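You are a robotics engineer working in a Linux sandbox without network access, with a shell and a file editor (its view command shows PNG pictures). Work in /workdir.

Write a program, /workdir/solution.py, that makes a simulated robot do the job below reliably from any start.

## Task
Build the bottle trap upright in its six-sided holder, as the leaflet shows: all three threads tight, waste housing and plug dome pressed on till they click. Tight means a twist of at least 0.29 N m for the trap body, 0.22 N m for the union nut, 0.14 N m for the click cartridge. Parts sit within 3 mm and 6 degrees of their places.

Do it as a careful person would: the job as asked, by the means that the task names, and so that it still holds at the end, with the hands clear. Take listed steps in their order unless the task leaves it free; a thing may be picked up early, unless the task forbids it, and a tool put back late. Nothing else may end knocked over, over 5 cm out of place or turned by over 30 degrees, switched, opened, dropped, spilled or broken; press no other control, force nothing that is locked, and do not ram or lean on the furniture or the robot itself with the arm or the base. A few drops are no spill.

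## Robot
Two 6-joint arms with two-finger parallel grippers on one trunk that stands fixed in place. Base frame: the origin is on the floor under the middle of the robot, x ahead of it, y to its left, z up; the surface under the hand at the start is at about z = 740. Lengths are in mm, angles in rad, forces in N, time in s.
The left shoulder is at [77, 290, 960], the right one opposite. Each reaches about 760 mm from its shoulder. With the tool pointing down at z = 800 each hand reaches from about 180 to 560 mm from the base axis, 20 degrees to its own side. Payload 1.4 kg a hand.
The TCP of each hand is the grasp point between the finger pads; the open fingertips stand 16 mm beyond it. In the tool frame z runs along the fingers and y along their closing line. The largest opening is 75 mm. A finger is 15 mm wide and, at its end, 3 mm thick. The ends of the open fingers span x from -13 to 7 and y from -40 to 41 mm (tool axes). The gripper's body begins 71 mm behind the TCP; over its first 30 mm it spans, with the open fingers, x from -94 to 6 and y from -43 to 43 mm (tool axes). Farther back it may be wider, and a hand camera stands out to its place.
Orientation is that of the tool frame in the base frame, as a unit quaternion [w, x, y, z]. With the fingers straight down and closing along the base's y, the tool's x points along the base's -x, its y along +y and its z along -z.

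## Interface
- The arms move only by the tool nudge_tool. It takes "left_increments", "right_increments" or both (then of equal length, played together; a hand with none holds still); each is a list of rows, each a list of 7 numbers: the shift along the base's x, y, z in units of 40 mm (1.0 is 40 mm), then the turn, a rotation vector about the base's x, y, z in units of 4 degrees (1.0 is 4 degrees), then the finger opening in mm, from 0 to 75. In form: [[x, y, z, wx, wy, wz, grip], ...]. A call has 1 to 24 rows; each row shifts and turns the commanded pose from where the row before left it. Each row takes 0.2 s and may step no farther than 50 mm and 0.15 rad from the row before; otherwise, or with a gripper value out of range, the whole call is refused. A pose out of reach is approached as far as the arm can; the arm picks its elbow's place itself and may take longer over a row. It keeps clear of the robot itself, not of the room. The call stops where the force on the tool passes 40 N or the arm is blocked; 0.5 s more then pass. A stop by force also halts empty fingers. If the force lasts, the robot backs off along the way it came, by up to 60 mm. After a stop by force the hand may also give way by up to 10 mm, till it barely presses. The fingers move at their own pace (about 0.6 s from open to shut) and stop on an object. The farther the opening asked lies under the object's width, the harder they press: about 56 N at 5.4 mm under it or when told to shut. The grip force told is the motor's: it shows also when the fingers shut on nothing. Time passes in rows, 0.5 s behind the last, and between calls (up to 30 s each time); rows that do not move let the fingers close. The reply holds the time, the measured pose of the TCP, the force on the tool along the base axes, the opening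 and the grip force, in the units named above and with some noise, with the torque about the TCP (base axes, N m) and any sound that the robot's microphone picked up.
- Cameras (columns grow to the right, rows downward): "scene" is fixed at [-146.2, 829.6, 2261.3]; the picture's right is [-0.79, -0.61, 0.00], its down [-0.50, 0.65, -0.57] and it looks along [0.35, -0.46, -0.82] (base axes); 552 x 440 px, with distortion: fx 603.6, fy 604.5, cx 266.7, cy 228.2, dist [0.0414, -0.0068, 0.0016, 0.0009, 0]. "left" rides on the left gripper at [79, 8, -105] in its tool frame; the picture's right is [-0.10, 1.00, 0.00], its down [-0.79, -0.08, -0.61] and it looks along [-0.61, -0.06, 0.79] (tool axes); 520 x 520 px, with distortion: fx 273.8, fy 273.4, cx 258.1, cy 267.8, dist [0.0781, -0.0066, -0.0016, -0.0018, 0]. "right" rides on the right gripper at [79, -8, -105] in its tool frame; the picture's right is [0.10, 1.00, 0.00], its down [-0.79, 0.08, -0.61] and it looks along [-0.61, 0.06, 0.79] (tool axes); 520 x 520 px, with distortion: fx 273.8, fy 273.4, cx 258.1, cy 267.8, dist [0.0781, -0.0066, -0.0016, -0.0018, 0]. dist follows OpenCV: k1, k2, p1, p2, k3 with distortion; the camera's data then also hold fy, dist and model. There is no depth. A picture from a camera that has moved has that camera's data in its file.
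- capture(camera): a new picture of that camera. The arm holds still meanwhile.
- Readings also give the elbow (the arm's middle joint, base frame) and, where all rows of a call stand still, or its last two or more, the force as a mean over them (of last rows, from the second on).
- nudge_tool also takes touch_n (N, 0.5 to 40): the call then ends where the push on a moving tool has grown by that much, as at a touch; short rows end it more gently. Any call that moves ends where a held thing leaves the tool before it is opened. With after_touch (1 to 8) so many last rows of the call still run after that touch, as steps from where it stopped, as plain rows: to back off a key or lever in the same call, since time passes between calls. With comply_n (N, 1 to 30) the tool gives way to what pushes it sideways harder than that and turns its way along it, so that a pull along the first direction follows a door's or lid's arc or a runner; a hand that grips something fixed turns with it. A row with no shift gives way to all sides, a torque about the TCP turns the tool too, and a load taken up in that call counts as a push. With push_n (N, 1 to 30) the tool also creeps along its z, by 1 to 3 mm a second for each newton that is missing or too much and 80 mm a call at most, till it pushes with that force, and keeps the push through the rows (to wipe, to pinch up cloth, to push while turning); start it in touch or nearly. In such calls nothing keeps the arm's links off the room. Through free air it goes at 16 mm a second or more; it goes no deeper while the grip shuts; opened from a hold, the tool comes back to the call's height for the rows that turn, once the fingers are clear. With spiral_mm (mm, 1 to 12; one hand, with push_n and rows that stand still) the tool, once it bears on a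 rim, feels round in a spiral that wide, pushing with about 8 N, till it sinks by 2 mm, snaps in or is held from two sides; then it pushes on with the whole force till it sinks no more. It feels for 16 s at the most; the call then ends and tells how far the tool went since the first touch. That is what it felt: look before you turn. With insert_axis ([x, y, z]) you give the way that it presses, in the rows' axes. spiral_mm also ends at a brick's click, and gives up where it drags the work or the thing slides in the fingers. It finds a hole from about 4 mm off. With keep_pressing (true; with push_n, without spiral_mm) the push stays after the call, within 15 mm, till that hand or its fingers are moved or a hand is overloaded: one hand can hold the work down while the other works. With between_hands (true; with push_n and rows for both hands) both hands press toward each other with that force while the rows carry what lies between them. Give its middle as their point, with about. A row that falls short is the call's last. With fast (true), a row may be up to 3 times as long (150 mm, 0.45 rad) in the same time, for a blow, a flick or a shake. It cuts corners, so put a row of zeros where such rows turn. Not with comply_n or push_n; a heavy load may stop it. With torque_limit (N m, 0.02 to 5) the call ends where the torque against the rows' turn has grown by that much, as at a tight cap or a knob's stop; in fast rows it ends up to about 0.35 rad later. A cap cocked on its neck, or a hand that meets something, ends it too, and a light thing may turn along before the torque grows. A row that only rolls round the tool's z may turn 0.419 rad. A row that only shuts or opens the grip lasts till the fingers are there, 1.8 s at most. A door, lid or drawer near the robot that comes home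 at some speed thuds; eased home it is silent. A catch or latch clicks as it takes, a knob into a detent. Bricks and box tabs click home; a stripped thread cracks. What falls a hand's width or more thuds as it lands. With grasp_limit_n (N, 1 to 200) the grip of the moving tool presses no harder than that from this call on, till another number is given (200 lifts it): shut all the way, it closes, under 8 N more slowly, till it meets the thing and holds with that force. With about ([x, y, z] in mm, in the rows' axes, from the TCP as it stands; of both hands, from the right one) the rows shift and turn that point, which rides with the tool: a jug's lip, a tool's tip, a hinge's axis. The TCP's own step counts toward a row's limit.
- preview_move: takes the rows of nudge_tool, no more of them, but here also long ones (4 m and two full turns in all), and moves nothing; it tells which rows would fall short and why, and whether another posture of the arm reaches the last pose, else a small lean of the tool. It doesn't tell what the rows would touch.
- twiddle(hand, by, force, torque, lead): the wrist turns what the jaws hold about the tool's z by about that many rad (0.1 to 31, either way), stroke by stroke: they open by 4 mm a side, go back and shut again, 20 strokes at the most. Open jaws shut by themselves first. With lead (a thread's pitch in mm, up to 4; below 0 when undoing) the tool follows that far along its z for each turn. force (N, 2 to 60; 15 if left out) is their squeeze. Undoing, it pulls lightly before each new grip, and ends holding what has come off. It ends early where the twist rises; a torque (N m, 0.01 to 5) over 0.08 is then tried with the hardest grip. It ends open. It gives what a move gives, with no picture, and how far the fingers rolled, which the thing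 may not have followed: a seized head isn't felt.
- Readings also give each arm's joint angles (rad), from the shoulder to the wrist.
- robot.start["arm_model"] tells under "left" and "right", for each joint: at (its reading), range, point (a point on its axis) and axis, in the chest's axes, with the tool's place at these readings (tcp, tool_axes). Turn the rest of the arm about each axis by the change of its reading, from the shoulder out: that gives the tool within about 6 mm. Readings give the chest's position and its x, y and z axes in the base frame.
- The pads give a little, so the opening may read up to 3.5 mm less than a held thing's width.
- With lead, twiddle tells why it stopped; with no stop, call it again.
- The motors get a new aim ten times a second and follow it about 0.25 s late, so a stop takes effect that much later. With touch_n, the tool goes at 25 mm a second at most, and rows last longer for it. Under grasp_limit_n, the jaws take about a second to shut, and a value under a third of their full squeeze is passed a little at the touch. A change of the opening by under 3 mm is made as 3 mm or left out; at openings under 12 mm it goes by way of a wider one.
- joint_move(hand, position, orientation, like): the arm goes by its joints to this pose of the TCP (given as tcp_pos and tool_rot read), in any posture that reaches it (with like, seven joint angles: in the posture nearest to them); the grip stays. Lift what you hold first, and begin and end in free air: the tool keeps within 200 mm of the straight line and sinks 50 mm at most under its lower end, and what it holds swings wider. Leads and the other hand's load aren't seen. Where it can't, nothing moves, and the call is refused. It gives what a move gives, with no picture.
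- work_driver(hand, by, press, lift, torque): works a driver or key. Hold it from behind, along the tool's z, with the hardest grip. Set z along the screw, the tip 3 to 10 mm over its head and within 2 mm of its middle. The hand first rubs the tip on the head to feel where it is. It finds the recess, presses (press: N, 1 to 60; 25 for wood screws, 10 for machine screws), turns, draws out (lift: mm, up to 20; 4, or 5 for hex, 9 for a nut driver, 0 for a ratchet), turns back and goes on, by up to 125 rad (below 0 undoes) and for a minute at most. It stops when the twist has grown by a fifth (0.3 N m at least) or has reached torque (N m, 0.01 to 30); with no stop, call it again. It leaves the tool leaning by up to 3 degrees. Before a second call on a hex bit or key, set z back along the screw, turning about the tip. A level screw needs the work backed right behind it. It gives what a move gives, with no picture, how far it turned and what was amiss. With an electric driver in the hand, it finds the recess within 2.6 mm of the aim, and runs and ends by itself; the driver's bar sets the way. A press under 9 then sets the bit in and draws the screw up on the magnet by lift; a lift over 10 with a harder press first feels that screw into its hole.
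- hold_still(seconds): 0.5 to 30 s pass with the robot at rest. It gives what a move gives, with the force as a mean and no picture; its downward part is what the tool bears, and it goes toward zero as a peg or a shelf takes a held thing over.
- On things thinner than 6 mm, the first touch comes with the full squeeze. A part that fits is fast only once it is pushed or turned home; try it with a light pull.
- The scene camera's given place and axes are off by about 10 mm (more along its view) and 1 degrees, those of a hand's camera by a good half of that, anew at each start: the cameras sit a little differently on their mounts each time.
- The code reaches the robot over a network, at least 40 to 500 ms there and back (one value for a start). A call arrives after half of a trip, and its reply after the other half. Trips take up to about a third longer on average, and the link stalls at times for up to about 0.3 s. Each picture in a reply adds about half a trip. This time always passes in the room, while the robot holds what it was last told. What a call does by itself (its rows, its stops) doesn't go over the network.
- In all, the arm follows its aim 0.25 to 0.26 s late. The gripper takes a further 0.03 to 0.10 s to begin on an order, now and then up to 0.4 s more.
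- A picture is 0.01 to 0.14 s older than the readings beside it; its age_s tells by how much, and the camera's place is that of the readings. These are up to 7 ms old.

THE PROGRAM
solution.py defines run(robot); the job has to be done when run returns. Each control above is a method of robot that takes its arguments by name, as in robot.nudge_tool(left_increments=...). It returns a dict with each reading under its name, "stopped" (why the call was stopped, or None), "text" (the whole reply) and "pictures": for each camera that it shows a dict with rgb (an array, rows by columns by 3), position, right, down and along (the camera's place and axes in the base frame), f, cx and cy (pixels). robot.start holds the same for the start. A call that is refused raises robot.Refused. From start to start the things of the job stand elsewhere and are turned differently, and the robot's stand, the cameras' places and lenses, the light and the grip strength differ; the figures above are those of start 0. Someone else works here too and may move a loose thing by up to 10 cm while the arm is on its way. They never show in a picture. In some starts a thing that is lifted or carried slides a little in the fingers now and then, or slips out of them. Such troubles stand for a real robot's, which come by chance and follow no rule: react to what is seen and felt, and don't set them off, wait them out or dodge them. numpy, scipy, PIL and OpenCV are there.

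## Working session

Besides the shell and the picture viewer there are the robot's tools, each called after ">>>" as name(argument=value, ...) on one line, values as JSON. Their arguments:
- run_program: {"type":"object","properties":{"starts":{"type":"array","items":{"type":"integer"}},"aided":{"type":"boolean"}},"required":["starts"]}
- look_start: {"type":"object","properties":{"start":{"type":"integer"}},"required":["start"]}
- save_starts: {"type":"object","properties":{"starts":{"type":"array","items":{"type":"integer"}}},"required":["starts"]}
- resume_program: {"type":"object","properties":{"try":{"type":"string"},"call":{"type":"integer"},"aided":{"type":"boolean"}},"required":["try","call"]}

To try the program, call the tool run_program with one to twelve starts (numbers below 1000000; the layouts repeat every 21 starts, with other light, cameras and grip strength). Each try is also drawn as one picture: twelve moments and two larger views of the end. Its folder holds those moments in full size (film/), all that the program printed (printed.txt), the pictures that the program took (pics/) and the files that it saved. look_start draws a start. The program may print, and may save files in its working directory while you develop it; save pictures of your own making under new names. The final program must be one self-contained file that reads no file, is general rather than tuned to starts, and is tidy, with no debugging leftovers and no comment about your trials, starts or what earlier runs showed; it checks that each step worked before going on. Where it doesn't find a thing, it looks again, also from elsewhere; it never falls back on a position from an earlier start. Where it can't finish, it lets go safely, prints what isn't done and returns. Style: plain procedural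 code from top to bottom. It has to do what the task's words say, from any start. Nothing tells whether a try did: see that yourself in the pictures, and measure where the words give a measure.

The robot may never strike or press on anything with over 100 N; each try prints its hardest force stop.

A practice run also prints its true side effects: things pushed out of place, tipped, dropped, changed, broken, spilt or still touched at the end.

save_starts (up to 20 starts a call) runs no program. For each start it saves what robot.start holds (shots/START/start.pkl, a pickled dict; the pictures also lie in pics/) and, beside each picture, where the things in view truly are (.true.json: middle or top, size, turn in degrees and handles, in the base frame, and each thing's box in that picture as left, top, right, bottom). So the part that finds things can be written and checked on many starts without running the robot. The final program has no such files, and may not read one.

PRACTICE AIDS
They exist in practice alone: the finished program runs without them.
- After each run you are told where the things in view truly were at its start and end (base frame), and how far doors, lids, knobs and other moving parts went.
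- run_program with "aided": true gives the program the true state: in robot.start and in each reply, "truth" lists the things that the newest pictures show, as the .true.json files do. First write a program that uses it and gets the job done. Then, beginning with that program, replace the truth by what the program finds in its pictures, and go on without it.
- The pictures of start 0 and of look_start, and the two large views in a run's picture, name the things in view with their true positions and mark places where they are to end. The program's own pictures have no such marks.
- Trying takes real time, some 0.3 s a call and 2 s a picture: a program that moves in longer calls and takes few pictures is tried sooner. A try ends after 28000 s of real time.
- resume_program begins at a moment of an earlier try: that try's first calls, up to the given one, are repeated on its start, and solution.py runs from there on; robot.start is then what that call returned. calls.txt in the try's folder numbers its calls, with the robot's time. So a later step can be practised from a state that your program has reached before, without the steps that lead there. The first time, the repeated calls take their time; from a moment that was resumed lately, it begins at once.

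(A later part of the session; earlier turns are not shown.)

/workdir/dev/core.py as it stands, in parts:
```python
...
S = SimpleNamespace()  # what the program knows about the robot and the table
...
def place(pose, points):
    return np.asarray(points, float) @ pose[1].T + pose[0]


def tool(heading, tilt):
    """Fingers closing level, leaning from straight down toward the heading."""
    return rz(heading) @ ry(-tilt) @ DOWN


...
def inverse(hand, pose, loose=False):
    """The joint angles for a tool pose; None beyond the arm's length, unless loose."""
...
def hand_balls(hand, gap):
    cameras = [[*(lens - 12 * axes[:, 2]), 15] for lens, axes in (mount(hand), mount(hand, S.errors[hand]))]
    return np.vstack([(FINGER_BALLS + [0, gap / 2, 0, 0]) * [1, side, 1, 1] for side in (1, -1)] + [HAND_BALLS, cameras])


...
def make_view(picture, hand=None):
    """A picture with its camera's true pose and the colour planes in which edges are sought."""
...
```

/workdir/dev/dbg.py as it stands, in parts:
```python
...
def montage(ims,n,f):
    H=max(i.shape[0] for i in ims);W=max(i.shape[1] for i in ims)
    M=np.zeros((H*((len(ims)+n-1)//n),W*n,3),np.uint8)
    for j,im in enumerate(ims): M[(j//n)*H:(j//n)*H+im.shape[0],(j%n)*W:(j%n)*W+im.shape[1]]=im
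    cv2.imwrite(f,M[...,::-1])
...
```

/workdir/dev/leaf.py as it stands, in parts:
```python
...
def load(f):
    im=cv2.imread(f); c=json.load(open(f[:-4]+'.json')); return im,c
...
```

```bash
cd /workdir/dev; cat xcommon.py e5.py dbg.py dv.py ms.py build.sh g1.py
```

```text
import pickle, time
SHORT={'trap cup':'cup','cup seal':'seal','trap body':'body','dip tube':'tube','cone washer':'washer','union nut':'nut','waste housing':'housing','basin gasket':'gasket','waste strainer':'strainer','click cartridge':'cartridge','plug dome':'dome'}
TRUTH={}
class Spy:
    def __init__(s,r,n=0): s.r=r; s.start=r.start; s.take(r.start); s.n=n
    def take(s,reply):
        for t in reply.get('truth') or []:
            if t['name'] in SHORT: TRUTH[SHORT[t['name']]]=t
        return reply
    def __getattr__(s,n):
        def call(**k):
            s.n+=1; return s.take(getattr(s.r,n)(**k))
        return call
def checkpoint(**more):
    save_state('state_%d.pkl'%S.robot.n,**more); print('CHECKPOINT',S.robot.n,'t',S.reply['time'])
def restore(robot,run,n):
    more=resume(robot,run,'state_%d.pkl'%n); S.robot.n=n; return more
def snap(cam,c=None,r=50,tag=''):
    v=look(cam); c=v.tool[0] if c is None else np.array(c,float); k=len(SHOTS); SHOTS.append((v,k)); v.marks=[]; v.snap=(c,r,tag); return v
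def truth_places():
    for n,t in TRUTH.items():
        S.places[n]=(np.array([*t['centre'][:2],max(t['foot_top_z'][0],740) if n!='cartridge' else 715.]),np.eye(3))
def save_state(f='state.pkl',**more):
    pickle.dump(({k:v for k,v in vars(S).items() if k not in('robot',)},TRUTH,more),open(f,'wb'))
def truth_pose(n,t):
    c=np.array(t['centre'],float); R=rz(t['yaw']*DEG)
    if t['tilt']>45:
        if n=='body': R=R@rx(np.pi/2+.04)@rz(-0.25); return c-R@[8.5,0,36]+[0,0,0],R
        R=R@rx(np.pi/2); return c-R@[0,0,29],R
    if n=='cup': R=R@rz(np.pi/6)
    return np.array([*c[:2],t['foot_top_z'][0]]),R
def truth_places(shift=np.zeros(3)):
    for n,t in TRUTH.items(): p=truth_pose(n,t); S.places[n]=(p[0]+shift,p[1])
np.set_printoptions(precision=2,suppress=True,linewidth=170)
exec(open('/workdir/dev/dbg.py').read())
SHOTS=[]
_locate=locate
def locate(views,outline,pose,spread,within=5.0):
    f=_locate(views,outline,pose,spread,within)
    for view in views:
        P=trace(view,outline,f.pose)[0]
        if not hasattr(view,'marks'): view.marks=[]; SHOTS.append((view,len(SHOTS)))
        view.marks.append((f.support,P))
    return f
_sit=see_in_tower
def see_in_tower(views,name,pose,anchor,*a):
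    f=_sit(views,name,pose,anchor,*a); print('   see',name,'%.2f/%d'%(f.support,f.count),'moved',f.point-place(pose,anchor*UP),'at',f.point-S.fixed['holder'][0],'lean',f.pose[1][:2,2]/DEG,'| truth',tr(name) if name in TRUTH else ''); return f
_reg=register
def register(view,others):
    s=_reg(view,others); print('   reg',view.hand,s,'%.2f/%d'%(view.marks[-1][0],len(view.marks[-1][1]))); view.marks=[]; return s
def dump_shots():
    for v,k in SHOTS:
        M=[m for m in v.marks if len(m[1])]
        if hasattr(v,'snap'):
            im=crop_draw(v,v.snap[0],v.snap[1],[m[1] for m in M],size=400); cv2.putText(im,'%d %s '%(k,v.snap[2]),(3,14),0,.5,(255,255,0),1); cv2.imwrite('s%03d.png'%k,im[...,::-1]); continue
        if len(M)>3: M=[max(M,key=lambda m:m[0])]
        if not M: cv2.imwrite('s%03d.png'%k,v.rgb[...,::-1]); continue
        P=np.vstack([m[1] for m in M]); c=(P.min(0)+P.max(0))/2
        im=crop_draw(v,c,max(norm(P-c).max()*1.1,35),[m[1] for m in M],size=400)
        cv2.putText(im,'%d %s '%(k,v.hand[0])+' '.join('%.2f'%m[0] for m in M),(3,14),0,.5,(255,255,0),1); cv2.imwrite('s%03d.png'%k,im[...,::-1])
def report(tag,hand):
    r=S.reply; print('%-10s'%tag,'t%.0f'%r['time'],'at',here(hand)[0],'lag',aim(hand)[0]-here(hand)[0],turn_vector(aim(hand)[1]@here(hand)[1].T)/DEG,'F',r[hand+'_contact_force'],'T',r[hand+'_torque'],'gap',r[hand+'_finger_gap'],r[hand+'_grasp_force'],r['stopped'] or '',extra_text(r))
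def extra_text(r): return ' | '.join(l for l in r['text'].split('\n') if not l.startswith(('left_','right_','time','chest','head pan','left joints allow','right joints allow')) and l.strip())
def resume(robot,run,f='state.pkl'):
    d,T,more=pickle.load(open(f'/workdir/runs/{run}/{f}','rb')); vars(S).update(d); TRUTH.update(T); S.robot=Spy(robot); note(robot.start if 'time' in robot.start and 'left_tcp_pos' in robot.start else S.reply); return more
def start_aided(robot):
    begin(Spy(robot)); S.built=[]; S.hold={}; truth_places()
    for h in SIDE: park(h)
    find_workplace([look('scene')]); truth_places()
    for h in SIDE: calibrate(h); park(h)
    c=np.array(TRUTH['seal']['centre']); truth_places(); print('holder',S.fixed['holder'][0],[S.errors[h][:6]/DEG for h in SIDE])
def x_pick(name,within=14,plan=None):
    for attempt in range(3):
        _,hand,way,yaw=plan or plan_direct(name,pick_options(name,S.places[name])); print('==',name,hand,way[0],np.array(way[1:])/DEG,_)
        hold=grasp(name,*way); pose=S.places[name]
        S.grip[hand]=opening_for(name,way[0]); travel(hand,backed(compose(pose,hold)))
        v=look(hand); f=see_resting(v,name,pose,within); print('seen',f.support,f.count,f.pose[0]-pose[0],turn_vector(f.pose[1]@pose[1].T)/DEG)
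        if f.support>0.35: break
        S.places[name]=truth_pose(name,TRUTH[name]); shift_by(hand,[0,0,20])
    pose=f.pose; goal=compose(pose,hold); go_straight(hand,backed(goal,30)); go_straight(hand,goal,10); report('at part',hand); settle(hand,goal); report('settled',hand)
    v=look(hand); f=see_resting(v,name,pose,3); print('seen',f.support,f.count,f.pose[0]-pose[0],turn_vector(f.pose[1]@pose[1].T)/DEG)
    goal=(compose(f.pose,hold)[0],goal[1]); settle(hand,goal); report('settled',hand)
    at=here(hand); S.hold[hand]=compose(invert(at),f.pose); print('hold err',S.hold[hand][0]-invert(hold)[0])
    S.hold[hand]=(S.hold[hand][0]*[1,0,1]+invert(hold)[0]*[0,1,0],invert(hold)[1])
    set_grip(hand,0,grasp_limit_n=PARTS[name].squeeze); report('closed',hand)
    del S.places[name]; shift_by(hand,[0,0,15],8); go_straight(hand,backed(aim(hand),40)); report('lifted',hand)
    v=look(hand); f=see_held(v,name); h=compose(invert(v.tool),f.pose); print('held',f.support,f.count,h[0]-S.hold[hand][0],turn_vector(h[1]@S.hold[hand][1].T)/DEG); S.hold[hand]=h
    S.load[hand]=part_balls(name,h)
    return hand,way,yaw
def x_hover(name,hand,yaw,gap=13):
    mate=PARTS[name].mate; top=(PARTS[mate].seat if mate in PARTS else 0)+top_of(mate)
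    above=max(rise(name),top-PARTS[name].seat)+gap; goal=compose(seat_pose(name,yaw,above),invert(S.hold[hand]))
    travel(hand,(goal[0]+[0,0,14],goal[1])); go_straight(hand,goal,5); report('hover',hand)
    print('watch',watch(OTHER[hand],S.fixed['holder'][0]+top*UP,[goal,(goal[0]-above*UP,goal[1]),backed((goal[0]-above*UP,goal[1]))]),here(OTHER[hand])[0])
def x_release(name,hand,way,yaw):
    if not PARTS[name].grips[0][2]: go_straight(hand,here(hand))
    set_grip(hand,opening_for(name,way[0]) if not PARTS[name].grips[0][2] else 14); S.load[hand]=np.zeros((0,4)); S.places[name]=seat_pose(name,yaw)
    if name not in S.built: S.built.append(name)
    go_straight(hand,backed(aim(hand)),10); x_check(name,hand)
def x_check(name,hand,within=5):
    views,_=look_at_tower(hand,True,[(name,S.places[name])]); f=see_in_tower(views,name,S.places[name],top_of(name)/2,[],within,2); return f
def tr(n): t=TRUTH[n]; return '%s %s yaw %s tilt %s z %s'%(n,t['centre'][:2],t['yaw'],t['tilt'],t['foot_top_z'])
def x_screw(name,foot,pitch,limit,target,strokes=12,step=5):
    hand,tilt,hi,lo=plan_strokes(name,foot); print('strokes',hand,tilt/DEG,hi/DEG,lo/DEG); op=min(PARTS[name].grips[0][0]+14,75); S.grip[hand]=op
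    travel(hand,backed(stroke_pose(name,foot,hi,tilt),30)); v=look(hand)
    tower=[("holder", S.fixed["holder"])] + [(o, S.places[o] if o!=name else (foot,S.places[o][1])) for o in S.built]
    sh=-register(v,[(name,(foot,S.places[name][1]))]); print('shift',sh); foot=foot+sh*[1,1,0.5]
    g=stroke_pose(name,foot,hi,tilt); go_straight(hand,g,8); settle(hand,g); bias=aim(hand)[0]-here(hand)[0]; tot=0
    for k in range(strokes):
        set_grip(hand,0,grasp_limit_n=200); R0=here(hand)[1]; n=int((hi-lo)/(step*DEG))+1
        r=follow(hand,[stroke_pose(name,foot+bias-[0,0,1+pitch*(hi-a)/6.283],a,tilt) for a in np.linspace(hi,lo,n+1)[1:]],torque_limit=limit)
        t=-turn_vector(here(hand)[1]@R0.T)[2]; tot+=t; foot=foot-[0,0,pitch*t/6.283]
        snap(hand,None,60); print('stroke %.0f tot %.0f'%(t/DEG,tot/DEG),'T',r[hand+'_torque'],'F',r[hand+'_contact_force'],S.gap[hand],tr(name),extra_text(r))
        a=bearing(-aim(hand)[1][:,0]) 
        if r['stopped']:
            checkpoint(hand=hand,tilt=tilt)
            for j in range(40):
                c=aim(hand); Q=rz(-1.5*DEG); r=follow(hand,[(foot+Q@(c[0]-foot),Q@c[1])]); print('  %.1f'%(-turn_vector(here(hand)[1]@R0.T)[2]/DEG),r[hand+'_torque'],S.gap[hand],extra_text(r))
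                if r[hand+'_torque'][2]>target or r['stopped'] or 'crack' in r['text']: break
            go_straight(hand,here(hand)); set_grip(hand,op); go_straight(hand,backed(aim(hand)),10); return hand
        set_grip(hand,op); follow(hand,[stroke_pose(name,foot+bias,b,tilt) for b in np.linspace(a,hi,int((hi-a)/0.12)+2)[1:]])
    return hand
def x_step(name,depth,free=0):
    hand,way,yaw=x_pick(name); print(tr(name)); x_hover(name,hand,yaw); checkpoint(hand=hand,way=way,yaw=yaw)
    goal,axis=line_up(name,hand,yaw,True); start=goal[0]+2*axis,goal[1]; steer(hand,start,3); settle(hand,start); checkpoint(hand=hand,way=way,yaw=yaw,goal=goal,axis=axis)
    S.xs=start,axis
    if depth:
        d=lower(hand,start,axis,depth+2,free+2)-2; report('down %.1f'%d,hand); look(hand); print(tr(name)); checkpoint(hand=hand,way=way,yaw=yaw,goal=goal,axis=axis)
    return hand,way,yaw
def x_creep(name,hand,start,axis,most,step=2,stop=3.5,every=4,others=()):
    for k in range(int(most/step)):
        at,R=aim(hand); miss=start[0]-here(hand)[0]; r=follow(hand,[(at+0.3*(miss-(miss@axis)*axis)*((here(hand)[0]-aim(hand)[0])@axis<3)-step*axis,R)])
        report('%.1f'%((start[0]-here(hand)[0])@axis-2),hand)
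        if k%every==every-1: snap(OTHER[hand],here(hand)[0],45); print(tr(name),*[tr(o) for o in others])
        if (here(hand)[0]-aim(hand)[0])@axis>stop or r['stopped'] or 'click' in r['text']: break
    snap(OTHER[hand],here(hand)[0],45); print(tr(name),*[tr(o) for o in others])
def x_press(name,hand,start,axis,most,step=1.5,fmax=30,every=4,others=()):
    for k in range(int(most/step)):
        at,R=aim(hand); miss=start[0]-here(hand)[0]; r=follow(hand,[(at+0.7*(miss-(miss@axis)*axis)-step*axis,R)])
        report('%.1f'%((start[0]-here(hand)[0])@axis-2),hand)
        if k%every==every-1: snap(OTHER[hand],here(hand)[0],45); print(tr(name),*[tr(o) for o in others])
        if r[hand+'_contact_force'][2]>fmax or r['stopped'] or 'click' in r['text']: break
    snap(OTHER[hand],here(hand)[0],45); print(tr(name),*[tr(o) for o in others])
_send=send; VERB=[0]
def send(hand,path,**o):
    r=_send(hand,path,**o)
    if VERB[0]:
        report('send',hand)
        if VERB[0]>1: look(OTHER[hand]); print(*[tr(n) for n in VERB[1:]])
    return r

def x_stage(name):
    plan=plan_move(name,S.places[name],pick_options(name,S.places[name])); hand,way,staged=x_pick(name,plan=plan); print('staged',staged[0],staged[1][:,2])
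    goal=compose(staged,grasp(name,*way)); travel(hand,(goal[0]+40*UP,goal[1])); start=goal[0]+8*UP,goal[1]; go_straight(hand,start,8); settle(hand,start)
    print('lowered',lower(hand,start,UP,12,8)); go_straight(hand,here(hand)); set_grip(hand,opening_for(name,way[0])); S.load[hand]=np.zeros((0,4)); go_straight(hand,backed(aim(hand)),10)
    f=see_resting(look(hand),name,staged,14); print('seen',f.support,f.pose[0]-staged[0],tr(name)); S.places[name]=f.pose; checkpoint()
def run(robot):
    try:
        m=restore(robot,'028_start19',712); S.places['strainer']=seat_pose('strainer'); name='cartridge'
        S.places[name]=truth_pose(name,{**TRUTH[name],'yaw':-144-90})
        x_stage(name)
        hand,way,yaw=x_step(name,0)
        x_creep(name,hand,*S.xs,50,2,3.5,4,['housing']); checkpoint(hand=hand,way=way,yaw=yaw)
        x_release(name,hand,way,yaw); checkpoint()
    finally: dump_shots()
import pickle
np.set_printoptions(precision=2,suppress=True,linewidth=170)
def montage(ims,n,f):
    H=max(i.shape[0] for i in ims);W=max(i.shape[1] for i in ims)
    M=np.zeros((H*((len(ims)+n-1)//n),W*n,3),np.uint8)
    for j,im in enumerate(ims): M[(j//n)*H:(j//n)*H+im.shape[0],(j%n)*W:(j%n)*W+im.shape[1]]=im
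    cv2.imwrite(f,M[...,::-1])
def draw(view,Ps,box=None,z=3,size=None,pad=12,gamma=1,cols=((255,0,255),(0,255,255),(255,255,0))):
    if not isinstance(Ps,list): Ps=[Ps]
    im=view.rgb; uvs=[pixels(view,P) for P in Ps]; uv=np.concatenate(uvs)
    if gamma!=1: im=(255*(im/255.)**gamma).astype(np.uint8)
    if box is None: box=np.clip(np.r_[uv.min(0)-pad,uv.max(0)+pad].astype(int),0,max(im.shape))
    box=np.array(box)
    if box[2]-box[0]<4 or box[3]-box[1]<4: box=np.array([0,0,520,520])
    if size: z=size/max(box[2]-box[0],box[3]-box[1])
    out=cv2.resize(im[box[1]:box[3],box[0]:box[2]],None,fx=z,fy=z,interpolation=cv2.INTER_CUBIC)
    for k,uv in enumerate(uvs):
        for u in np.clip(uv,-999,999): cv2.circle(out,tuple(int(v) for v in ((u-box[:2]+0.5)*z-0.5)*16),13,cols[k%len(cols)],-1,cv2.LINE_AA,4)
    return out
def outl(view,outline,pose): return place(pose,outline(place(invert(pose),view.pose[0]))[0])
class FakeRobot:
    def __init__(s,st): s.start=st
def load_start(i): return pickle.load(open(f'/workdir/shots/{i}/start.pkl','rb'))
def truth_of(i):
    import json; T={}
    for j in (i%21,i%21+21):
        for c in ('scene','left','right'):
            try:
                for t in json.load(open(f'/workdir/shots/{j}/pics/000_{c}.true.json'))['things']: T[t['name']]=t
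            except FileNotFoundError: pass
    return T
def load_state(run):
    d,T,more=pickle.load(open(f'/workdir/runs/{run}/state.pkl','rb')); vars(S).update(d); return T,more
def crop(view,c,r,size=380,gamma=1,upright=True):
    """picture around a 3D point, turned so that up is up"""
    uv=pixels(view,c); k=r*view.lens['f']/((c-view.pose[0])@view.pose[1][:,2])
    d=pixels(view,c+[0,0,1.])-uv; a=np.degrees(np.arctan2(d[0],-d[1])) if upright else 0
    M=cv2.getRotationMatrix2D(tuple(map(float,uv)),a,size/2/k); M[:,2]+=size/2-uv
    im=view.rgb if gamma==1 else (255*(view.rgb/255.)**gamma).astype(np.uint8)
    return cv2.warpAffine(im,M,(size,size),flags=cv2.INTER_CUBIC),M
def crop_draw(view,c,r,Ps,size=380,gamma=1,cols=((255,0,255),(0,255,255),(255,255,0))):
    im,M=crop(view,c,r,size,gamma)
    for k,P in enumerate(Ps):
        if len(P):
            for u in np.clip(pixels(view,P)@M[:,:2].T+M[:,2],-999,999): cv2.circle(im,tuple(int(x) for x in u*16),12,cols[k%len(cols)],-1,cv2.LINE_AA,4)
    return im
for _f in ('core','dbg'): exec(compile(open(f'/workdir/dev/{_f}.py').read(),f'/workdir/dev/{_f}.py','exec'))
import sys,glob,cv2,numpy as np
fs=[f for r in sys.argv[1].split(',') for f in sorted(glob.glob(f'/workdir/runs/{r}/s[0-9]*.png'))[slice(*map(int,sys.argv[2:4])) if len(sys.argv)>3 else slice(None)]]
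ims=[cv2.resize(cv2.imread(f),(380,380),interpolation=cv2.INTER_AREA) for f in fs][:20]; n=4
while len(ims)%n: ims.append(0*ims[0])
cv2.imwrite('/workdir/dev/a.png',np.vstack([np.hstack(ims[i:i+n]) for i in range(0,len(ims),n)]))
#!/bin/bash
cd /workdir/dev
python3 - "$@" <<'PY'
import glob,sys
core='\n\n\n'.join(open(f).read().strip('\n') for f in sorted(glob.glob('src/*.py')))+'\n'
open('core.py','w').write(core)
open('../solution.py','w').write(core+''.join('\n\n'+open(f).read() for f in sys.argv[1:]))
PY
python3 -c "import ast;ast.parse(open('/workdir/solution.py').read())"
exec(open('dv.py').read()); exec(open('xcommon.py').read())
H={**{k:(520,100,0) for k in (2,4,9,10,11,14,15,19)},7:(520,50,0),**{k:(520,0,0) for k in (0,1,12,17)},6:(520,-50,0),8:(520,-100,0),18:(520,-100,0),5:(520,-300,0),13:(570,-150,0),**{k:(514.2,-228.6,-45) for k in (3,16,20)}}
def setup(i):
    begin(FakeRobot(load_start(i))); TRUTH.clear(); TRUTH.update({SHORT[k]:t for k,t in truth_of(i).items() if k in SHORT}); truth_places()
    P=(np.array([*H[i][:2],740.]),rz(H[i][2]*DEG)); S.fixed={'holder':P,'rack':(place(P,RACK_FROM_HOLDER),P[1]),'leaflet':(place(P,[200,0,0]),P[1])}
if __name__=='__main__':
  for i in range(21):
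    setup(i); out=[]; t=time.time()
    for n in PARTS:
        if n not in S.places: continue
        p=plan_direct(n,S.places[n])
        out.append('%s:%s%d'%(n[:4],p[1][0],round(p[2][2]/DEG)) if p else '%s:--(%d)'%(n[:4].upper(),len(pick_options(n,S.places[n]))))
        S.places[n]=seat_pose(n,-np.pi/2)
    print(i,*out,'%.1fs'%(time.time()-t))
```

```bash
cd /workdir/dev; cat ../runs/030_start19/printed.txt | cut -c1-260 | head -90; ls ../runs/030_start19 ../runs/030_start19/pics | head -70; grep -i cartridge truth.txt | head -45
```

```text
== cartridge right 1 [-90. 102.] 0.8095197682144297
seen 0.49075839059828547 80 [ 3.52 -0.14 -1.12] [-1.91  2.55  1.07]
at part    t946 at [419.05   7.8  758.04] lag [-1.86  0.52 -0.69] [ 0.01 -0.12 -0.11] F [0.3, 1.0, 1.2] T [-0.05, 0.03, -0.01] gap 40.0 0.0  
settled    t950 at [417.15   8.41 757.24] lag [-3.07 -0.28 -0.33] [-0.03  0.07  0.01] F [-1.4, -1.3, -0.1] T [0.03, -0.05, 0.01] gap 40.0 0.0  
seen 0.5670964329939024 77 [-0.7   1.11 -0.31] [ 1.02 -1.44 -1.61]
settled    t957 at [415.93   7.86 759.15] lag [-1.94  0.94 -0.02] [ 0.03 -0.    0.14] F [-1.5, -2.5, 0.8] T [0.01, 0.0, -0.04] gap 40.0 0.2  
hold err [-1.08  0.85  2.38]
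closed     t959 at [415.54   8.36 758.65] lag [-1.55  0.45  0.49] [ 0.07 -0.11  0.03] F [-4.6, -2.5, -0.3] T [0.02, -0.08, -0.02] gap 21.3 27.9  
lifted     t961 at [411.66   5.83 810.93] lag [-1.13  0.36  2.94] [ 0.22 -0.18 -0.07] F [1.0, 0.1, -1.2] T [-0.01, -0.02, 0.0] gap 21.1 27.9  
held 0.5684872485289666 77 [-0.64  0.21  0.21] [-0.01 -1.97 -0.04]
staged [ 387.34 -506.09  750.9 ] [0.44 0.9  0.  ]
lowered 9.452162853705204
seen 0.4993337872530024 [ 8.18 -4.48 -0.75] cartridge [410.0, -483.0] yaw -26.0 tilt 90 z [736.0, 767.0]
CHECKPOINT 751 t 983.3
== cartridge right 0 [-90.  54.] 0.5626172676740527
seen 0.5884578259046898 73 [-2.21 -2.53 -0.78] [-2.86  1.39  0.71]
at part    t990 at [ 421.42 -461.73  758.89] lag [-4.34 -2.1  -3.39] [-0.28  0.03 -0.27] F [5.9, 6.3, 12.8] T [1.18, -0.08, -0.44] gap 40.0 0.1  
settled    t996 at [ 417.55 -462.88  756.4 ] lag [-8.02 -5.52 -9.06] [-0.61  0.37 -0.55] F [8.8, 11.6, 25.2] T [2.08, -0.11, -0.91] gap 39.7 0.1  
seen 0.6669721100520547 73 [-4.35 -2.39 -0.41] [-1.1   0.53 -0.45]
settled    t1002 at [ 413.97 -466.24  754.19] lag [-13.5   -8.06 -10.54] [-0.54  1.37 -1.03] F [11.7, 18.2, 27.1] T [2.0, -0.08, -0.8] gap 39.7 0.0  
hold err [ 1.02  1.36 -0.42]
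closed     t1003 at [ 413.84 -464.86  758.92] lag [0. 0. 0.] [0. 0. 0.] F [-0.7, 2.9, 10.3] T [0.86, -0.46, 0.15] gap 24.3 0.1 stopped in row 1 (right hand): the force on the tool passed its limit at 46 N (the readings are from after the stop); the commanded p
lifted     t1006 at [ 419.56 -450.02  801.49] lag [2.64 2.09 7.66] [-0.21 -0.75  0.33] F [-0.1, -0.3, -1.4] T [0.01, -0.02, 0.02] gap 20.5 26.8  stops so far: 1, the hardest at 46 N
held 0.6687724138840672 75 [-4.85  0.13  4.82] [ 0.03 -4.91 -0.04]
cartridge [411.0, -471.0] yaw -25.0 tilt 90 z [777.0, 808.0]
hover      t1013 at [ 509.51   86.26 1022.21] lag [6.13 3.7  8.61] [ 0.82 -0.67 -0.59] F [5.3, 5.0, 1.7] T [-0.05, 0.02, -0.01] gap 20.5 27.1  stops so far: 1, the hardest at 46 N
watch True [ 481.48  183.59 1002.45]
CHECKPOINT 775 t 1017.4
   reg right [-0.   -1.02 -1.02] 0.54/245
   reg left [-1.12 -1.12  1.06] 0.60/275
   see strainer 0.61/256 moved [ 0.55  0.06 -0.05] at [  0.55   0.06 222.95] lean [ 0.2  -0.01] | truth strainer [521.0, 100.0] yaw 142.0 tilt 0 z [941.0, 963.0]
   see cartridge 0.46/133 moved [-0.2  -0.13 -0.01] at [ -7.09  -5.66 225.86] lean [0.88 1.04] | truth cartridge [509.0, 91.0] yaw -94.0 tilt 3 z [967.0, 1027.0]
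   reg right [-0.58 -0.69 -0.5 ] 0.50/218
   reg left [-1.04 -1.41  0.99] 0.62/275
   see strainer 0.61/265 moved [ 0.17  0.18 -0.07] at [  0.73   0.24 222.88] lean [ 0.34 -0.14] | truth strainer [521.0, 100.0] yaw 142.0 tilt 0 z [941.0, 963.0]
   see cartridge 0.45/131 moved [-0.02  0.74  1.07] at [  0.94   1.27 235.31] lean [0.04 0.23] | truth cartridge [516.0, 97.0] yaw -94.0 tilt 2 z [977.0, 1036.0]
   reg right [-0.58 -0.52 -0.72] 0.49/222
   reg left [-1.01 -1.56  0.97] 0.61/275
   see strainer 0.61/260 moved [ 0.    0.03 -0.02] at [  0.73   0.27 222.86] lean [ 0.32 -0.26] | truth strainer [521.0, 100.0] yaw 142.0 tilt 0 z [941.0, 963.0]
   see cartridge 0.46/133 moved [-0.32 -0.36 -1.07] at [  0.56  -0.14 229.56] lean [0.11 0.11] | truth cartridge [516.0, 96.0] yaw -94.0 tilt 2 z [971.0, 1030.0]
   reg right [-0.35 -0.75 -1.49] 0.49/219
   reg left [-1.09 -1.41  0.96] 0.60/275
   see strainer 0.60/262 moved [ 0.01 -0.08  0.  ] at [  0.74   0.19 222.86] lean [ 0.35 -0.28] | truth strainer [521.0, 100.0] yaw 142.0 tilt 0 z [941.0, 963.0]
   see cartridge 0.46/132 moved [-0.16 -0.08  0.12] at [  1.05   1.05 231.23] lean [-0.07 -0.28] | truth cartridge [516.0, 97.0] yaw -94.0 tilt 2 z [973.0, 1032.0]
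CHECKPOINT 793 t 1032.7
2.4        t1034 at [ 516.92   90.91 1016.17] lag [5.   2.67 8.75] [ 0.7  -1.01 -0.46] F [3.9, 2.5, 1.1] T [-0.02, 0.03, -0.02] gap 20.5 26.8  stops so far: 1, the hardest at 46 N
4.0        t1035 at [ 517.01   89.79 1014.5 ] lag [4.9  3.69 8.41] [ 0.69 -1.01 -0.46] F [2.9, 3.3, 0.9] T [-0.04, 0.02, -0.04] gap 20.5 27.1  stops so far: 1, the hardest at 46 N
5.0        t1036 at [ 517.02   90.47 1013.59] lag [4.85 3.24 7.31] [ 0.55 -0.9  -0.53] F [3.7, 3.6, 0.5] T [-0.05, 0.04, 0.0] gap 20.5 26.7  stops so far: 1, the hardest at 46 N
7.6        t1037 at [ 516.22   90.55 1010.98] lag [5.6  3.18 7.9 ] [ 0.7  -1.01 -0.46] F [3.5, 2.8, 1.4] T [0.0, 0.02, 0.02] gap 20.5 26.5  stops so far: 1, the hardest at 46 N
cartridge [516.0, 95.0] yaw -94.0 tilt 2 z [957.0, 1016.0] housing [520.0, 100.0] yaw -83.0 tilt 0 z [908.0, 957.0]
10.0       t1038 at [ 516.33   90.72 1008.58] lag [5.69 3.02 8.29] [ 0.7  -1.01 -0.46] F [3.3, 2.6, 0.0] T [0.0, 0.01, 0.01] gap 20.5 26.9  stops so far: 1, the hardest at 46 N
12.1       t1039 at [ 516.32   90.09 1006.49] lag [5.86 3.6  8.36] [ 0.65 -0.87 -0.48] F [7.3, 6.7, 1.7] T [-0.04, 0.06, -0.03] gap 20.5 27.1  stops so far: 1, the hardest at 46 N
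12.8       t1040 at [ 516.73   90.28 1005.79] lag [5.61 3.56 7.05] [ 0.65 -0.87 -0.48] F [-2.5, -3.8, -0.7] T [-0.02, 0.01, -0.02] gap 20.5 27.0  stops so far: 1, the hardest at 46 N
16.3       t1041 at [ 516.53   90.33 1002.29] lag [5.85 3.59 8.54] [ 0.7  -1.01 -0.46] F [3.4, 3.6, 1.5] T [-0.04, 0.06, -0.02] gap 20.5 27.2  stops so far: 1, the hardest at 46 N
cartridge [516.0, 95.0] yaw -94.0 tilt 2 z [948.0, 1007.0] housing [520.0, 100.0] yaw -83.0 tilt 0 z [908.0, 957.0]
18.1       t1042 at [ 516.64   90.7  1000.47] lag [5.84 3.29 8.33] [ 0.7  -1.01 -0.46] F [3.9, 3.0, -0.2] T [-0.02, 0.06, 0.0] gap 20.5 26.2  stops so far: 1, the hardest at 46 N
19.9       t1043 at [516.95  90.87 998.67] lag [5.6  3.08 8.13] [ 0.7  -1.02 -0.46] F [3.1, 2.6, 0.8] T [-0.06, 0.04, 0.03] gap 20.5 26.7  stops so far: 1, the hardest at 46 N
20.9       t1044 at [516.76  91.55 997.66] lag [5.76 2.31 7.12] [ 0.56 -0.79 -0.61] F [2.9, 2.2, 2.3] T [-0.03, 0.04, 0.0] gap 20.5 26.7  stops so far: 1, the hardest at 46 N
20.8       t1045 at [518.38  92.02 997.75] lag [4.18 1.54 5.02] [ 0.19 -0.48 -0.63] F [3.9, 2.7, 2.9] T [0.0, 0.02, 0.0] gap 20.5 26.8  stops so far: 1, the hardest at 46 N
cartridge [519.0, 97.0] yaw -94.0 tilt 1 z [944.0, 1003.0] housing [521.0, 101.0] yaw -83.0 tilt 1 z [908.0, 958.0]
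21.3       t1047 at [518.48  92.31 997.24] lag [3.62 0.81 3.52] [-0.11 -0.04 -0.59] F [-3.4, -2.2, 0.3] T [-0.03, 0.07, 0.01] gap 20.5 27.1  stops so far: 1, the hardest at 46 N
21.1       t1048 at [518.88  92.31 997.43] lag [2.73 0.29 1.3 ] [-0.36  0.25 -0.52] F [3.7, 4.3, 3.7] T [-0.04, 0.1, 0.0] gap 20.5 26.7  stops so far: 1, the hardest at 46 N
21.7       t1049 at [518.99  92.3  996.83] lag [ 2.03 -0.22 -0.11] [-0.58  0.56 -0.56] F [-4.8, -4.8, -0.3] T [0.03, -0.02, -0.01] gap 20.5 26.6  stops so far: 1, the hardest at 46 N
21.2       t1050 at [520.3   92.78 997.32] lag [ 0.08 -1.22 -2.61] [-0.98  0.97 -0.56] F [2.1, 1.9, 5.6] T [-0.04, 0.14, 0.02] gap 20.5 27.0  stops so far: 1, the hardest at 46 N
cartridge [521.0, 99.0] yaw -94.0 tilt 0 z [945.0, 1004.0] housing [523.0, 103.0] yaw -83.0 tilt 1 z [907.0, 958.0]
21.3       t1051 at [519.92  94.08 997.28] lag [-0.57 -3.2  -4.59] [-1.23  1.42 -0.62] F [2.4, 2.7, 4.9] T [-0.06, 0.07, 0.06] gap 20.5 26.3  stops so far: 1, the hardest at 46 N
cartridge [521.0, 100.0] yaw -94.0 tilt 1 z [946.0, 1004.0] housing [524.0, 104.0] yaw -83.0 tilt 2 z [907.0, 959.0]
CHECKPOINT 815 t 1050.9
   reg right [ 1.04 -2.17 -0.55] 0.53/229
   reg left [-1.1  -1.37  0.99] 0.58/268
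   see cartridge 0.26/85 moved [0.73 0.24 2.21] at [  0.73   0.24 217.21] lean [-0.15  0.22] | truth cartridge [525.0, 105.0] yaw -89.0 tilt 40 z [936.0, 1000.0]
CHECKPOINT 820 t 1055.3
../runs/030_start19:
calls.txt
film
film.png
pics
printed.txt
s000.png
s001.png
s002.png
s003.png
s004.png
s005.png
s006.png
s007.png
s008.png
s009.png
s010.png
s011.png
s012.png
s013.png
s014.png
s015.png
s016.png
s017.png
s018.png
s019.png
s020.png
s021.png
solution.py
state_751.pkl
state_775.pkl
state_793.pkl
state_815.pkl
state_820.pkl

../runs/030_start19/pics:
791_right.json
791_right.png
794_right.json
794_right.png
802_right.json
802_right.png
812_right.json
812_right.png
831_right.json
831_right.png
833_right.json
833_right.png
842_right.json
842_right.png
852_right.json
852_right.png
856_right.json
856_right.png
857_left.json
857_left.png
859_right.json
859_right.png
860_left.json
860_left.png
862_right.json
862_right.png
863_left.json
863_left.png
865_right.json
865_right.png
866_left.json
866_left.png
879_left.json
879_left.png
    click cartridge [747.0, -283.0, 751.0] [22.0, 22.0, 58.0] 42.0 90 [740.0, 762.0]
    click cartridge [644.0, -232.0, 751.0] [22.0, 22.0, 58.0] 151.0 90 [740.0, 762.0]
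    click cartridge [545.0, -31.0, 751.0] [22.0, 22.0, 58.0] -23.0 90 [740.0, 762.0]
    click cartridge [501.0, -279.0, 759.0] [22.0, 22.0, 58.0] -12.0 90 [748.0, 770.0]
    click cartridge [638.0, -213.0, 751.0] [22.0, 22.0, 58.0] 82.0 90 [740.0, 762.0]
    click cartridge [352.0, -328.0, 751.0] [22.0, 22.0, 58.0] 168.0 90 [740.0, 762.0]
    click cartridge [552.0, -179.0, 751.0] [22.0, 22.0, 58.0] 142.0 90 [740.0, 762.0]
    click cartridge [517.0, -238.0, 753.0] [22.0, 22.0, 58.0] 35.0 74 [732.0, 775.0]
    click cartridge [341.0, -212.0, 751.0] [22.0, 22.0, 58.0] 105.0 90 [740.0, 762.0]
    click cartridge [509.0, 31.0, 759.0] [22.0, 22.0, 58.0] 168.0 90 [748.0, 770.0]
    click cartridge [674.0, -302.0, 751.0] [22.0, 22.0, 58.0] 10.0 90 [740.0, 762.0]
    click cartridge [342.0, -73.0, 751.0] [22.0, 22.0, 58.0] 173.0 90 [740.0, 762.0]
    click cartridge [389.0, -304.0, 759.0] [22.0, 22.0, 58.0] -93.0 90 [745.0, 772.0]
    click cartridge [314.0, -336.0, 751.0] [22.0, 22.0, 58.0] 84.0 90 [740.0, 762.0]
    click cartridge [435.0, -354.0, 751.0] [22.0, 22.0, 58.0] -174.0 90 [740.0, 762.0]
    click cartridge [584.0, 21.0, 751.0] [22.0, 22.0, 58.0] -152.0 90 [740.0, 762.0]
    click cartridge [434.0, -478.0, 751.0] [22.0, 22.0, 58.0] 21.0 90 [740.0, 762.0]
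    click cartridge [573.0, -223.0, 751.0] [22.0, 22.0, 58.0] -142.0 90 [740.0, 762.0]
    click cartridge [636.0, -319.0, 751.0] [22.0, 22.0, 58.0] 142.0 90 [740.0, 762.0]
    click cartridge [410.0, 5.0, 751.0] [22.0, 22.0, 58.0] -144.0 90 [740.0, 762.0]
```

```bash
cd /workdir/dev; python3 - <<'E'
import cv2,numpy as np
R='/workdir/runs/030_start19/'
ims=[cv2.resize(cv2.imread(R+f),(600,600)) for f in ('pics/865_right.png','pics/866_left.png','s012.png','s013.png')]
cv2.imwrite('a.png',np.vstack([np.hstack(ims[:2]),np.hstack(ims[2:])]))
E
```

```text
(no output)
```

View /workdir/dev/a.png

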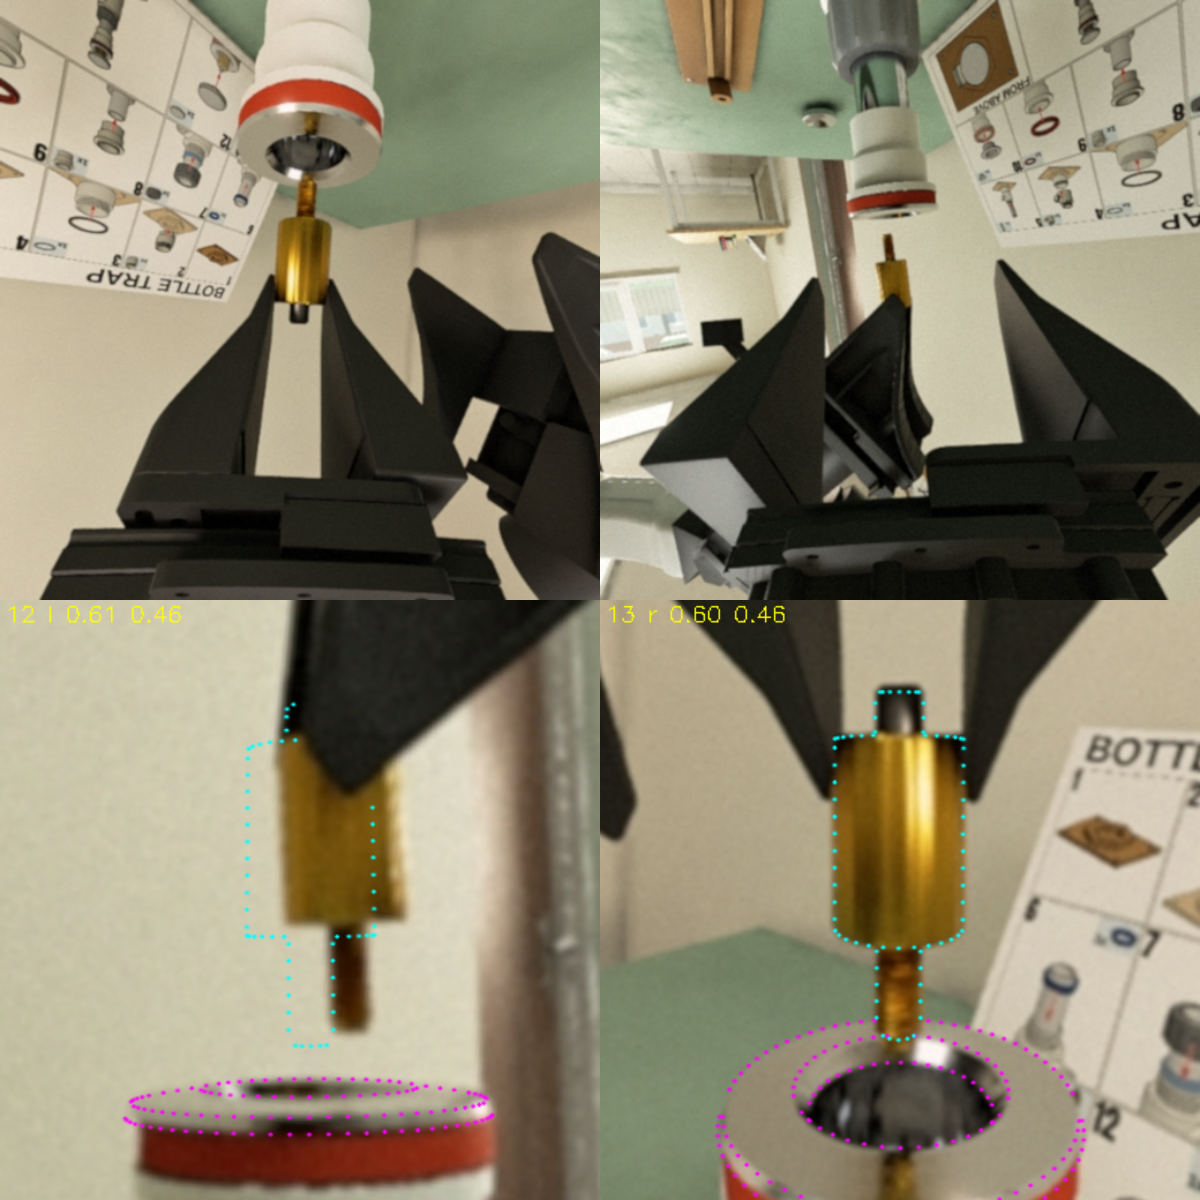

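```bash
cd /workdir/dev; grep -h "closed     t1003" ../runs/030_start19/printed.txt | cut -c150-900; grep -rh "stopped in row" ../runs/*/printed.txt | sed 's/.*stopped in row/stopped in row/' | cut -c1-420 | sort | uniq -c | sort -rn | head -20; sed -n 755,775p ../runs/030_start19/calls.txt | cut -c1-200
```

```text
t hand): the force on the tool passed its limit at 46 N (the readings are from after the stop); the commanded pose is now the measured one stops so far: 1, the hardest at 46 N | stopped in row 1 (right hand): the force on the tool passed its limit at 46 N (the readings are from after the stop); the commanded pose is now the measured one
      1 stopped in row 5 (left hand): the torque grew by the amount asked; the commanded pose is now the measured one
      1 stopped in row 2 (left hand): the held thing left the tool; the commanded pose is now the measured one
      1 stopped in row 13 (left hand): the torque grew by the amount asked; the commanded pose is now the measured one
      1 stopped in row 1 (right hand): the force on the tool passed its limit at 46 N (the readings are from after the stop); the commanded pose is now the measured one
      1 stopped in row 1 (left hand): the held thing left the tool; the commanded pose is now the measured one
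755 989.8 s nudge_tool
756 990.7 s nudge_tool
757 991.7 s nudge_tool
758 992.6 s nudge_tool
759 993.6 s nudge_tool
760 994.5 s nudge_tool
761 995.5 s nudge_tool
762 995.7 s capture
763 997.0 s nudge_tool
764 997.9 s nudge_tool
765 998.9 s nudge_tool
766 999.8 s nudge_tool
767 1000.8 s nudge_tool
768 1001.7 s nudge_tool
769 1003.0 s nudge_tool
770 1004.2 s nudge_tool
771 1005.6 s nudge_tool
772 1005.9 s capture
773 1011.6 s nudge_tool
774 1013.0 s nudge_tool
775 1017.4 s nudge_tool
```

```bash
cd /workdir/dev; python3 - <<'E'
exec(open('dv.py').read())
for n in (751,775,820):
    d,T,m=pickle.load(open(f'/workdir/runs/030_start19/state_{n}.pkl','rb'))
    print(n,T['dome'],d['places']['dome'][0])
E
awk 'NR>=1' truth.txt | sed -n 1,30p | cut -c1-120
```

```text
751 {'name': 'plug dome', 'centre': [616.0, -311.0, 751.0], 'size': [58.0, 58.0, 22.0], 'yaw': 50.0, 'tilt': 0, 'foot_top_z': [740.0, 762.0]} [ 616. -311.  740.]
775 {'name': 'plug dome', 'centre': [616.0, -311.0, 751.0], 'size': [58.0, 58.0, 22.0], 'yaw': 50.0, 'tilt': 0, 'foot_top_z': [740.0, 762.0]} [ 616. -311.  740.]
820 {'name': 'plug dome', 'centre': [616.0, -311.0, 751.0], 'size': [58.0, 58.0, 22.0], 'yaw': 50.0, 'tilt': 0, 'foot_top_z': [740.0, 762.0]} [ 616. -311.  740.]
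0
    trap cup [625.0, -140.0, 769.0] [56.0, 56.0, 58.0] -100.0 0 [740.0, 798.0]
    cup seal [465.0, -167.0, 756.0] [60.0, 60.0, 4.0] -90.0 0 [754.0, 758.0]
    dip tube [521.0, 242.0, 790.0] [32.0, 32.0, 100.0] -168.0 0 [740.0, 840.0]
    cone washer [465.0, -246.0, 758.0] [41.0, 41.0, 8.0] -94.0 0 [754.0, 762.0]
    basin gasket [527.0, -456.0, 744.0] [58.0, 58.0, 8.0] 50.0 0 [740.0, 748.0]
    waste strainer [648.0, -352.0, 751.0] [60.0, 60.0, 22.0] -124.0 0 [740.0, 762.0]
    trap body [323.0, 280.0, 766.0] [77.0, 60.0, 72.0] -175.0 92 [725.0, 806.0]
    union nut [422.0, -81.0, 752.0] [52.0, 52.0, 24.0] -147.0 0 [740.0, 764.0]
    waste housing [505.0, 324.0, 764.0] [58.0, 58.0, 49.0] 59.0 0 [740.0, 789.0]
    click cartridge [747.0, -283.0, 751.0] [22.0, 22.0, 58.0] 42.0 90 [740.0, 762.0]
    plug dome [298.0, -276.0, 751.0] [58.0, 58.0, 22.0] -166.0 0 [740.0, 762.0]
1
    trap cup [553.0, 189.0, 769.0] [56.0, 56.0, 58.0] -149.0 0 [740.0, 798.0]
    cup seal [465.0, -167.0, 756.0] [60.0, 60.0, 4.0] -90.0 0 [754.0, 758.0]
    dip tube [597.0, 370.0, 790.0] [32.0, 32.0, 100.0] 178.0 0 [740.0, 840.0]
    cone washer [469.0, -237.0, 758.0] [41.0, 41.0, 8.0] -91.0 0 [754.0, 762.0]
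    basin gasket [352.0, -49.0, 744.0] [58.0, 58.0, 8.0] 95.0 0 [740.0, 748.0]
    waste strainer [397.0, 38.0, 751.0] [60.0, 60.0, 22.0] -173.0 0 [740.0, 762.0]
    trap body [317.0, 142.0, 766.0] [77.0, 60.0, 72.0] 79.0 92 [725.0, 806.0]
    union nut [507.0, 373.0, 752.0] [52.0, 52.0, 24.0] 146.0 0 [740.0, 764.0]
    waste housing [463.0, 271.0, 764.0] [58.0, 58.0, 49.0] -91.0 0 [740.0, 789.0]
    click cartridge [644.0, -232.0, 751.0] [22.0, 22.0, 58.0] 151.0 90 [740.0, 762.0]
    plug dome [672.0, -414.0, 751.0] [58.0, 58.0, 22.0] 20.0 0 [740.0, 762.0]
2
    trap cup [345.0, 480.0, 769.0] [56.0, 56.0, 58.0] 66.0 0 [740.0, 798.0]
    cup seal [460.0, -67.0, 756.0] [60.0, 60.0, 4.0] -90.0 0 [754.0, 758.0]
    dip tube [500.0, 250.0, 790.0] [32.0, 32.0, 100.0] -41.0 0 [740.0, 840.0]
    cone washer [465.0, -135.0, 758.0] [41.0, 41.0, 8.0] -90.0 0 [754.0, 762.0]
    basin gasket [271.0, -179.0, 744.0] [58.0, 58.0, 8.0] 97.0 0 [740.0, 748.0]
```

```bash
cd /workdir/dev; ls ../runs/030_start19/film; python3 - <<'E'
exec(open('dv.py').read())
import json
d,T,m=pickle.load(open(f'/workdir/runs/030_start19/state_751.pkl','rb')); vars(S).update(d)
R='/workdir/runs/030_start19/'
ims=[]
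for f in ('812','831','833','842'):
    j=json.load(open(R+f'pics/{f}_right.json')); j['rgb']=cv2.imread(R+f'pics/{f}_right.png')[...,::-1].copy(); S.gap['right']=40
    v=make_view(j,'right'); print(f,v.tool[0],v.tool[1].T.round(2).tolist(),inverse('right',v.read,True), 'low',(place(v.tool,hand_balls('right',40)[:,:3])[:,2]-hand_balls('right',40)[:,3]).round(0))
    ims.append(j['rgb'])
montage(ims,2,'a.png')
E
```

```text
00_933s.png
01_933s.png
02_983s.png
03_983s.png
04_983s.png
05_983s.png
06_1036s.png
07_1036s.png
08_1036s.png
09_1036s.png
10_1056s.png
11_1056s.png
812 [411.74   5.81 810.83] [[-0.79, -0.6, -0.15], [-0.6, 0.8, -0.0], [0.12, 0.09, -0.99]] [0.73 0.91 1.15 0.92 1.62 0.09] low [795. 796. 802. 804. 810. 813. 818. 820. 822. 829. 832. 835. 843. 846. 850. 858. 862. 867. 879. 795. 796. 802. 804. 810. 813. 818. 820. 822. 829. 832. 835. 843. 846.
 850. 858. 862. 867. 879. 877. 877. 877. 882. 882. 882. 888. 888. 888. 895. 938. 975. 974. 920. 914. 908. 896. 887.]
831 [ 400.26 -483.43  806.03] [[-0.43, -0.88, -0.21], [-0.9, 0.44, 0.0], [0.09, 0.19, -0.98]] [-0.46  0.61  1.74  0.81  1.4  -1.57] low [790. 792. 797. 800. 805. 810. 813. 816. 819. 824. 828. 832. 838. 843. 848. 853. 859. 865. 879. 790. 791. 797. 800. 805. 810. 813. 816. 819. 824. 828. 832. 837. 842.
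 848. 853. 859. 865. 879. 872. 872. 872. 879. 879. 880. 887. 887. 887. 892. 934. 971. 973. 913. 906. 898. 884. 876.]
833 [ 431.98 -442.65  802.3 ] [[-0.36, -0.72, 0.59], [-0.9, 0.44, 0.0], [-0.26, -0.53, -0.81]] [-0.03  0.96  1.39  1.07  2.18 -1.06] low [792. 788. 797. 789. 804. 791. 810. 801. 793. 817. 806. 795. 825. 811. 797. 835. 816. 800. 796. 792. 788. 797. 789. 804. 791. 810. 801. 793. 817. 806. 795. 825. 811.
 797. 835. 816. 800. 796. 847. 847. 847. 826. 826. 826. 805. 805. 805. 833. 867. 898. 864. 897. 910. 922. 931. 920.]
842 [ 417.61 -463.27  756.6 ] [[-0.34, -0.7, 0.63], [-0.9, 0.43, -0.0], [-0.27, -0.57, -0.78]] [-0.07  1.04  1.48  0.89  2.25 -1.1 ] low [747. 742. 752. 743. 758. 744. 764. 755. 746. 770. 759. 747. 778. 763. 748. 787. 767. 750. 745. 747. 742. 752. 743. 759. 745. 764. 755. 746. 771. 759. 747. 778. 763.
 748. 787. 768. 750. 745. 799. 799. 798. 777. 776. 776. 754. 754. 754. 782. 815. 844. 809. 848. 862. 875. 885. 874.]
```

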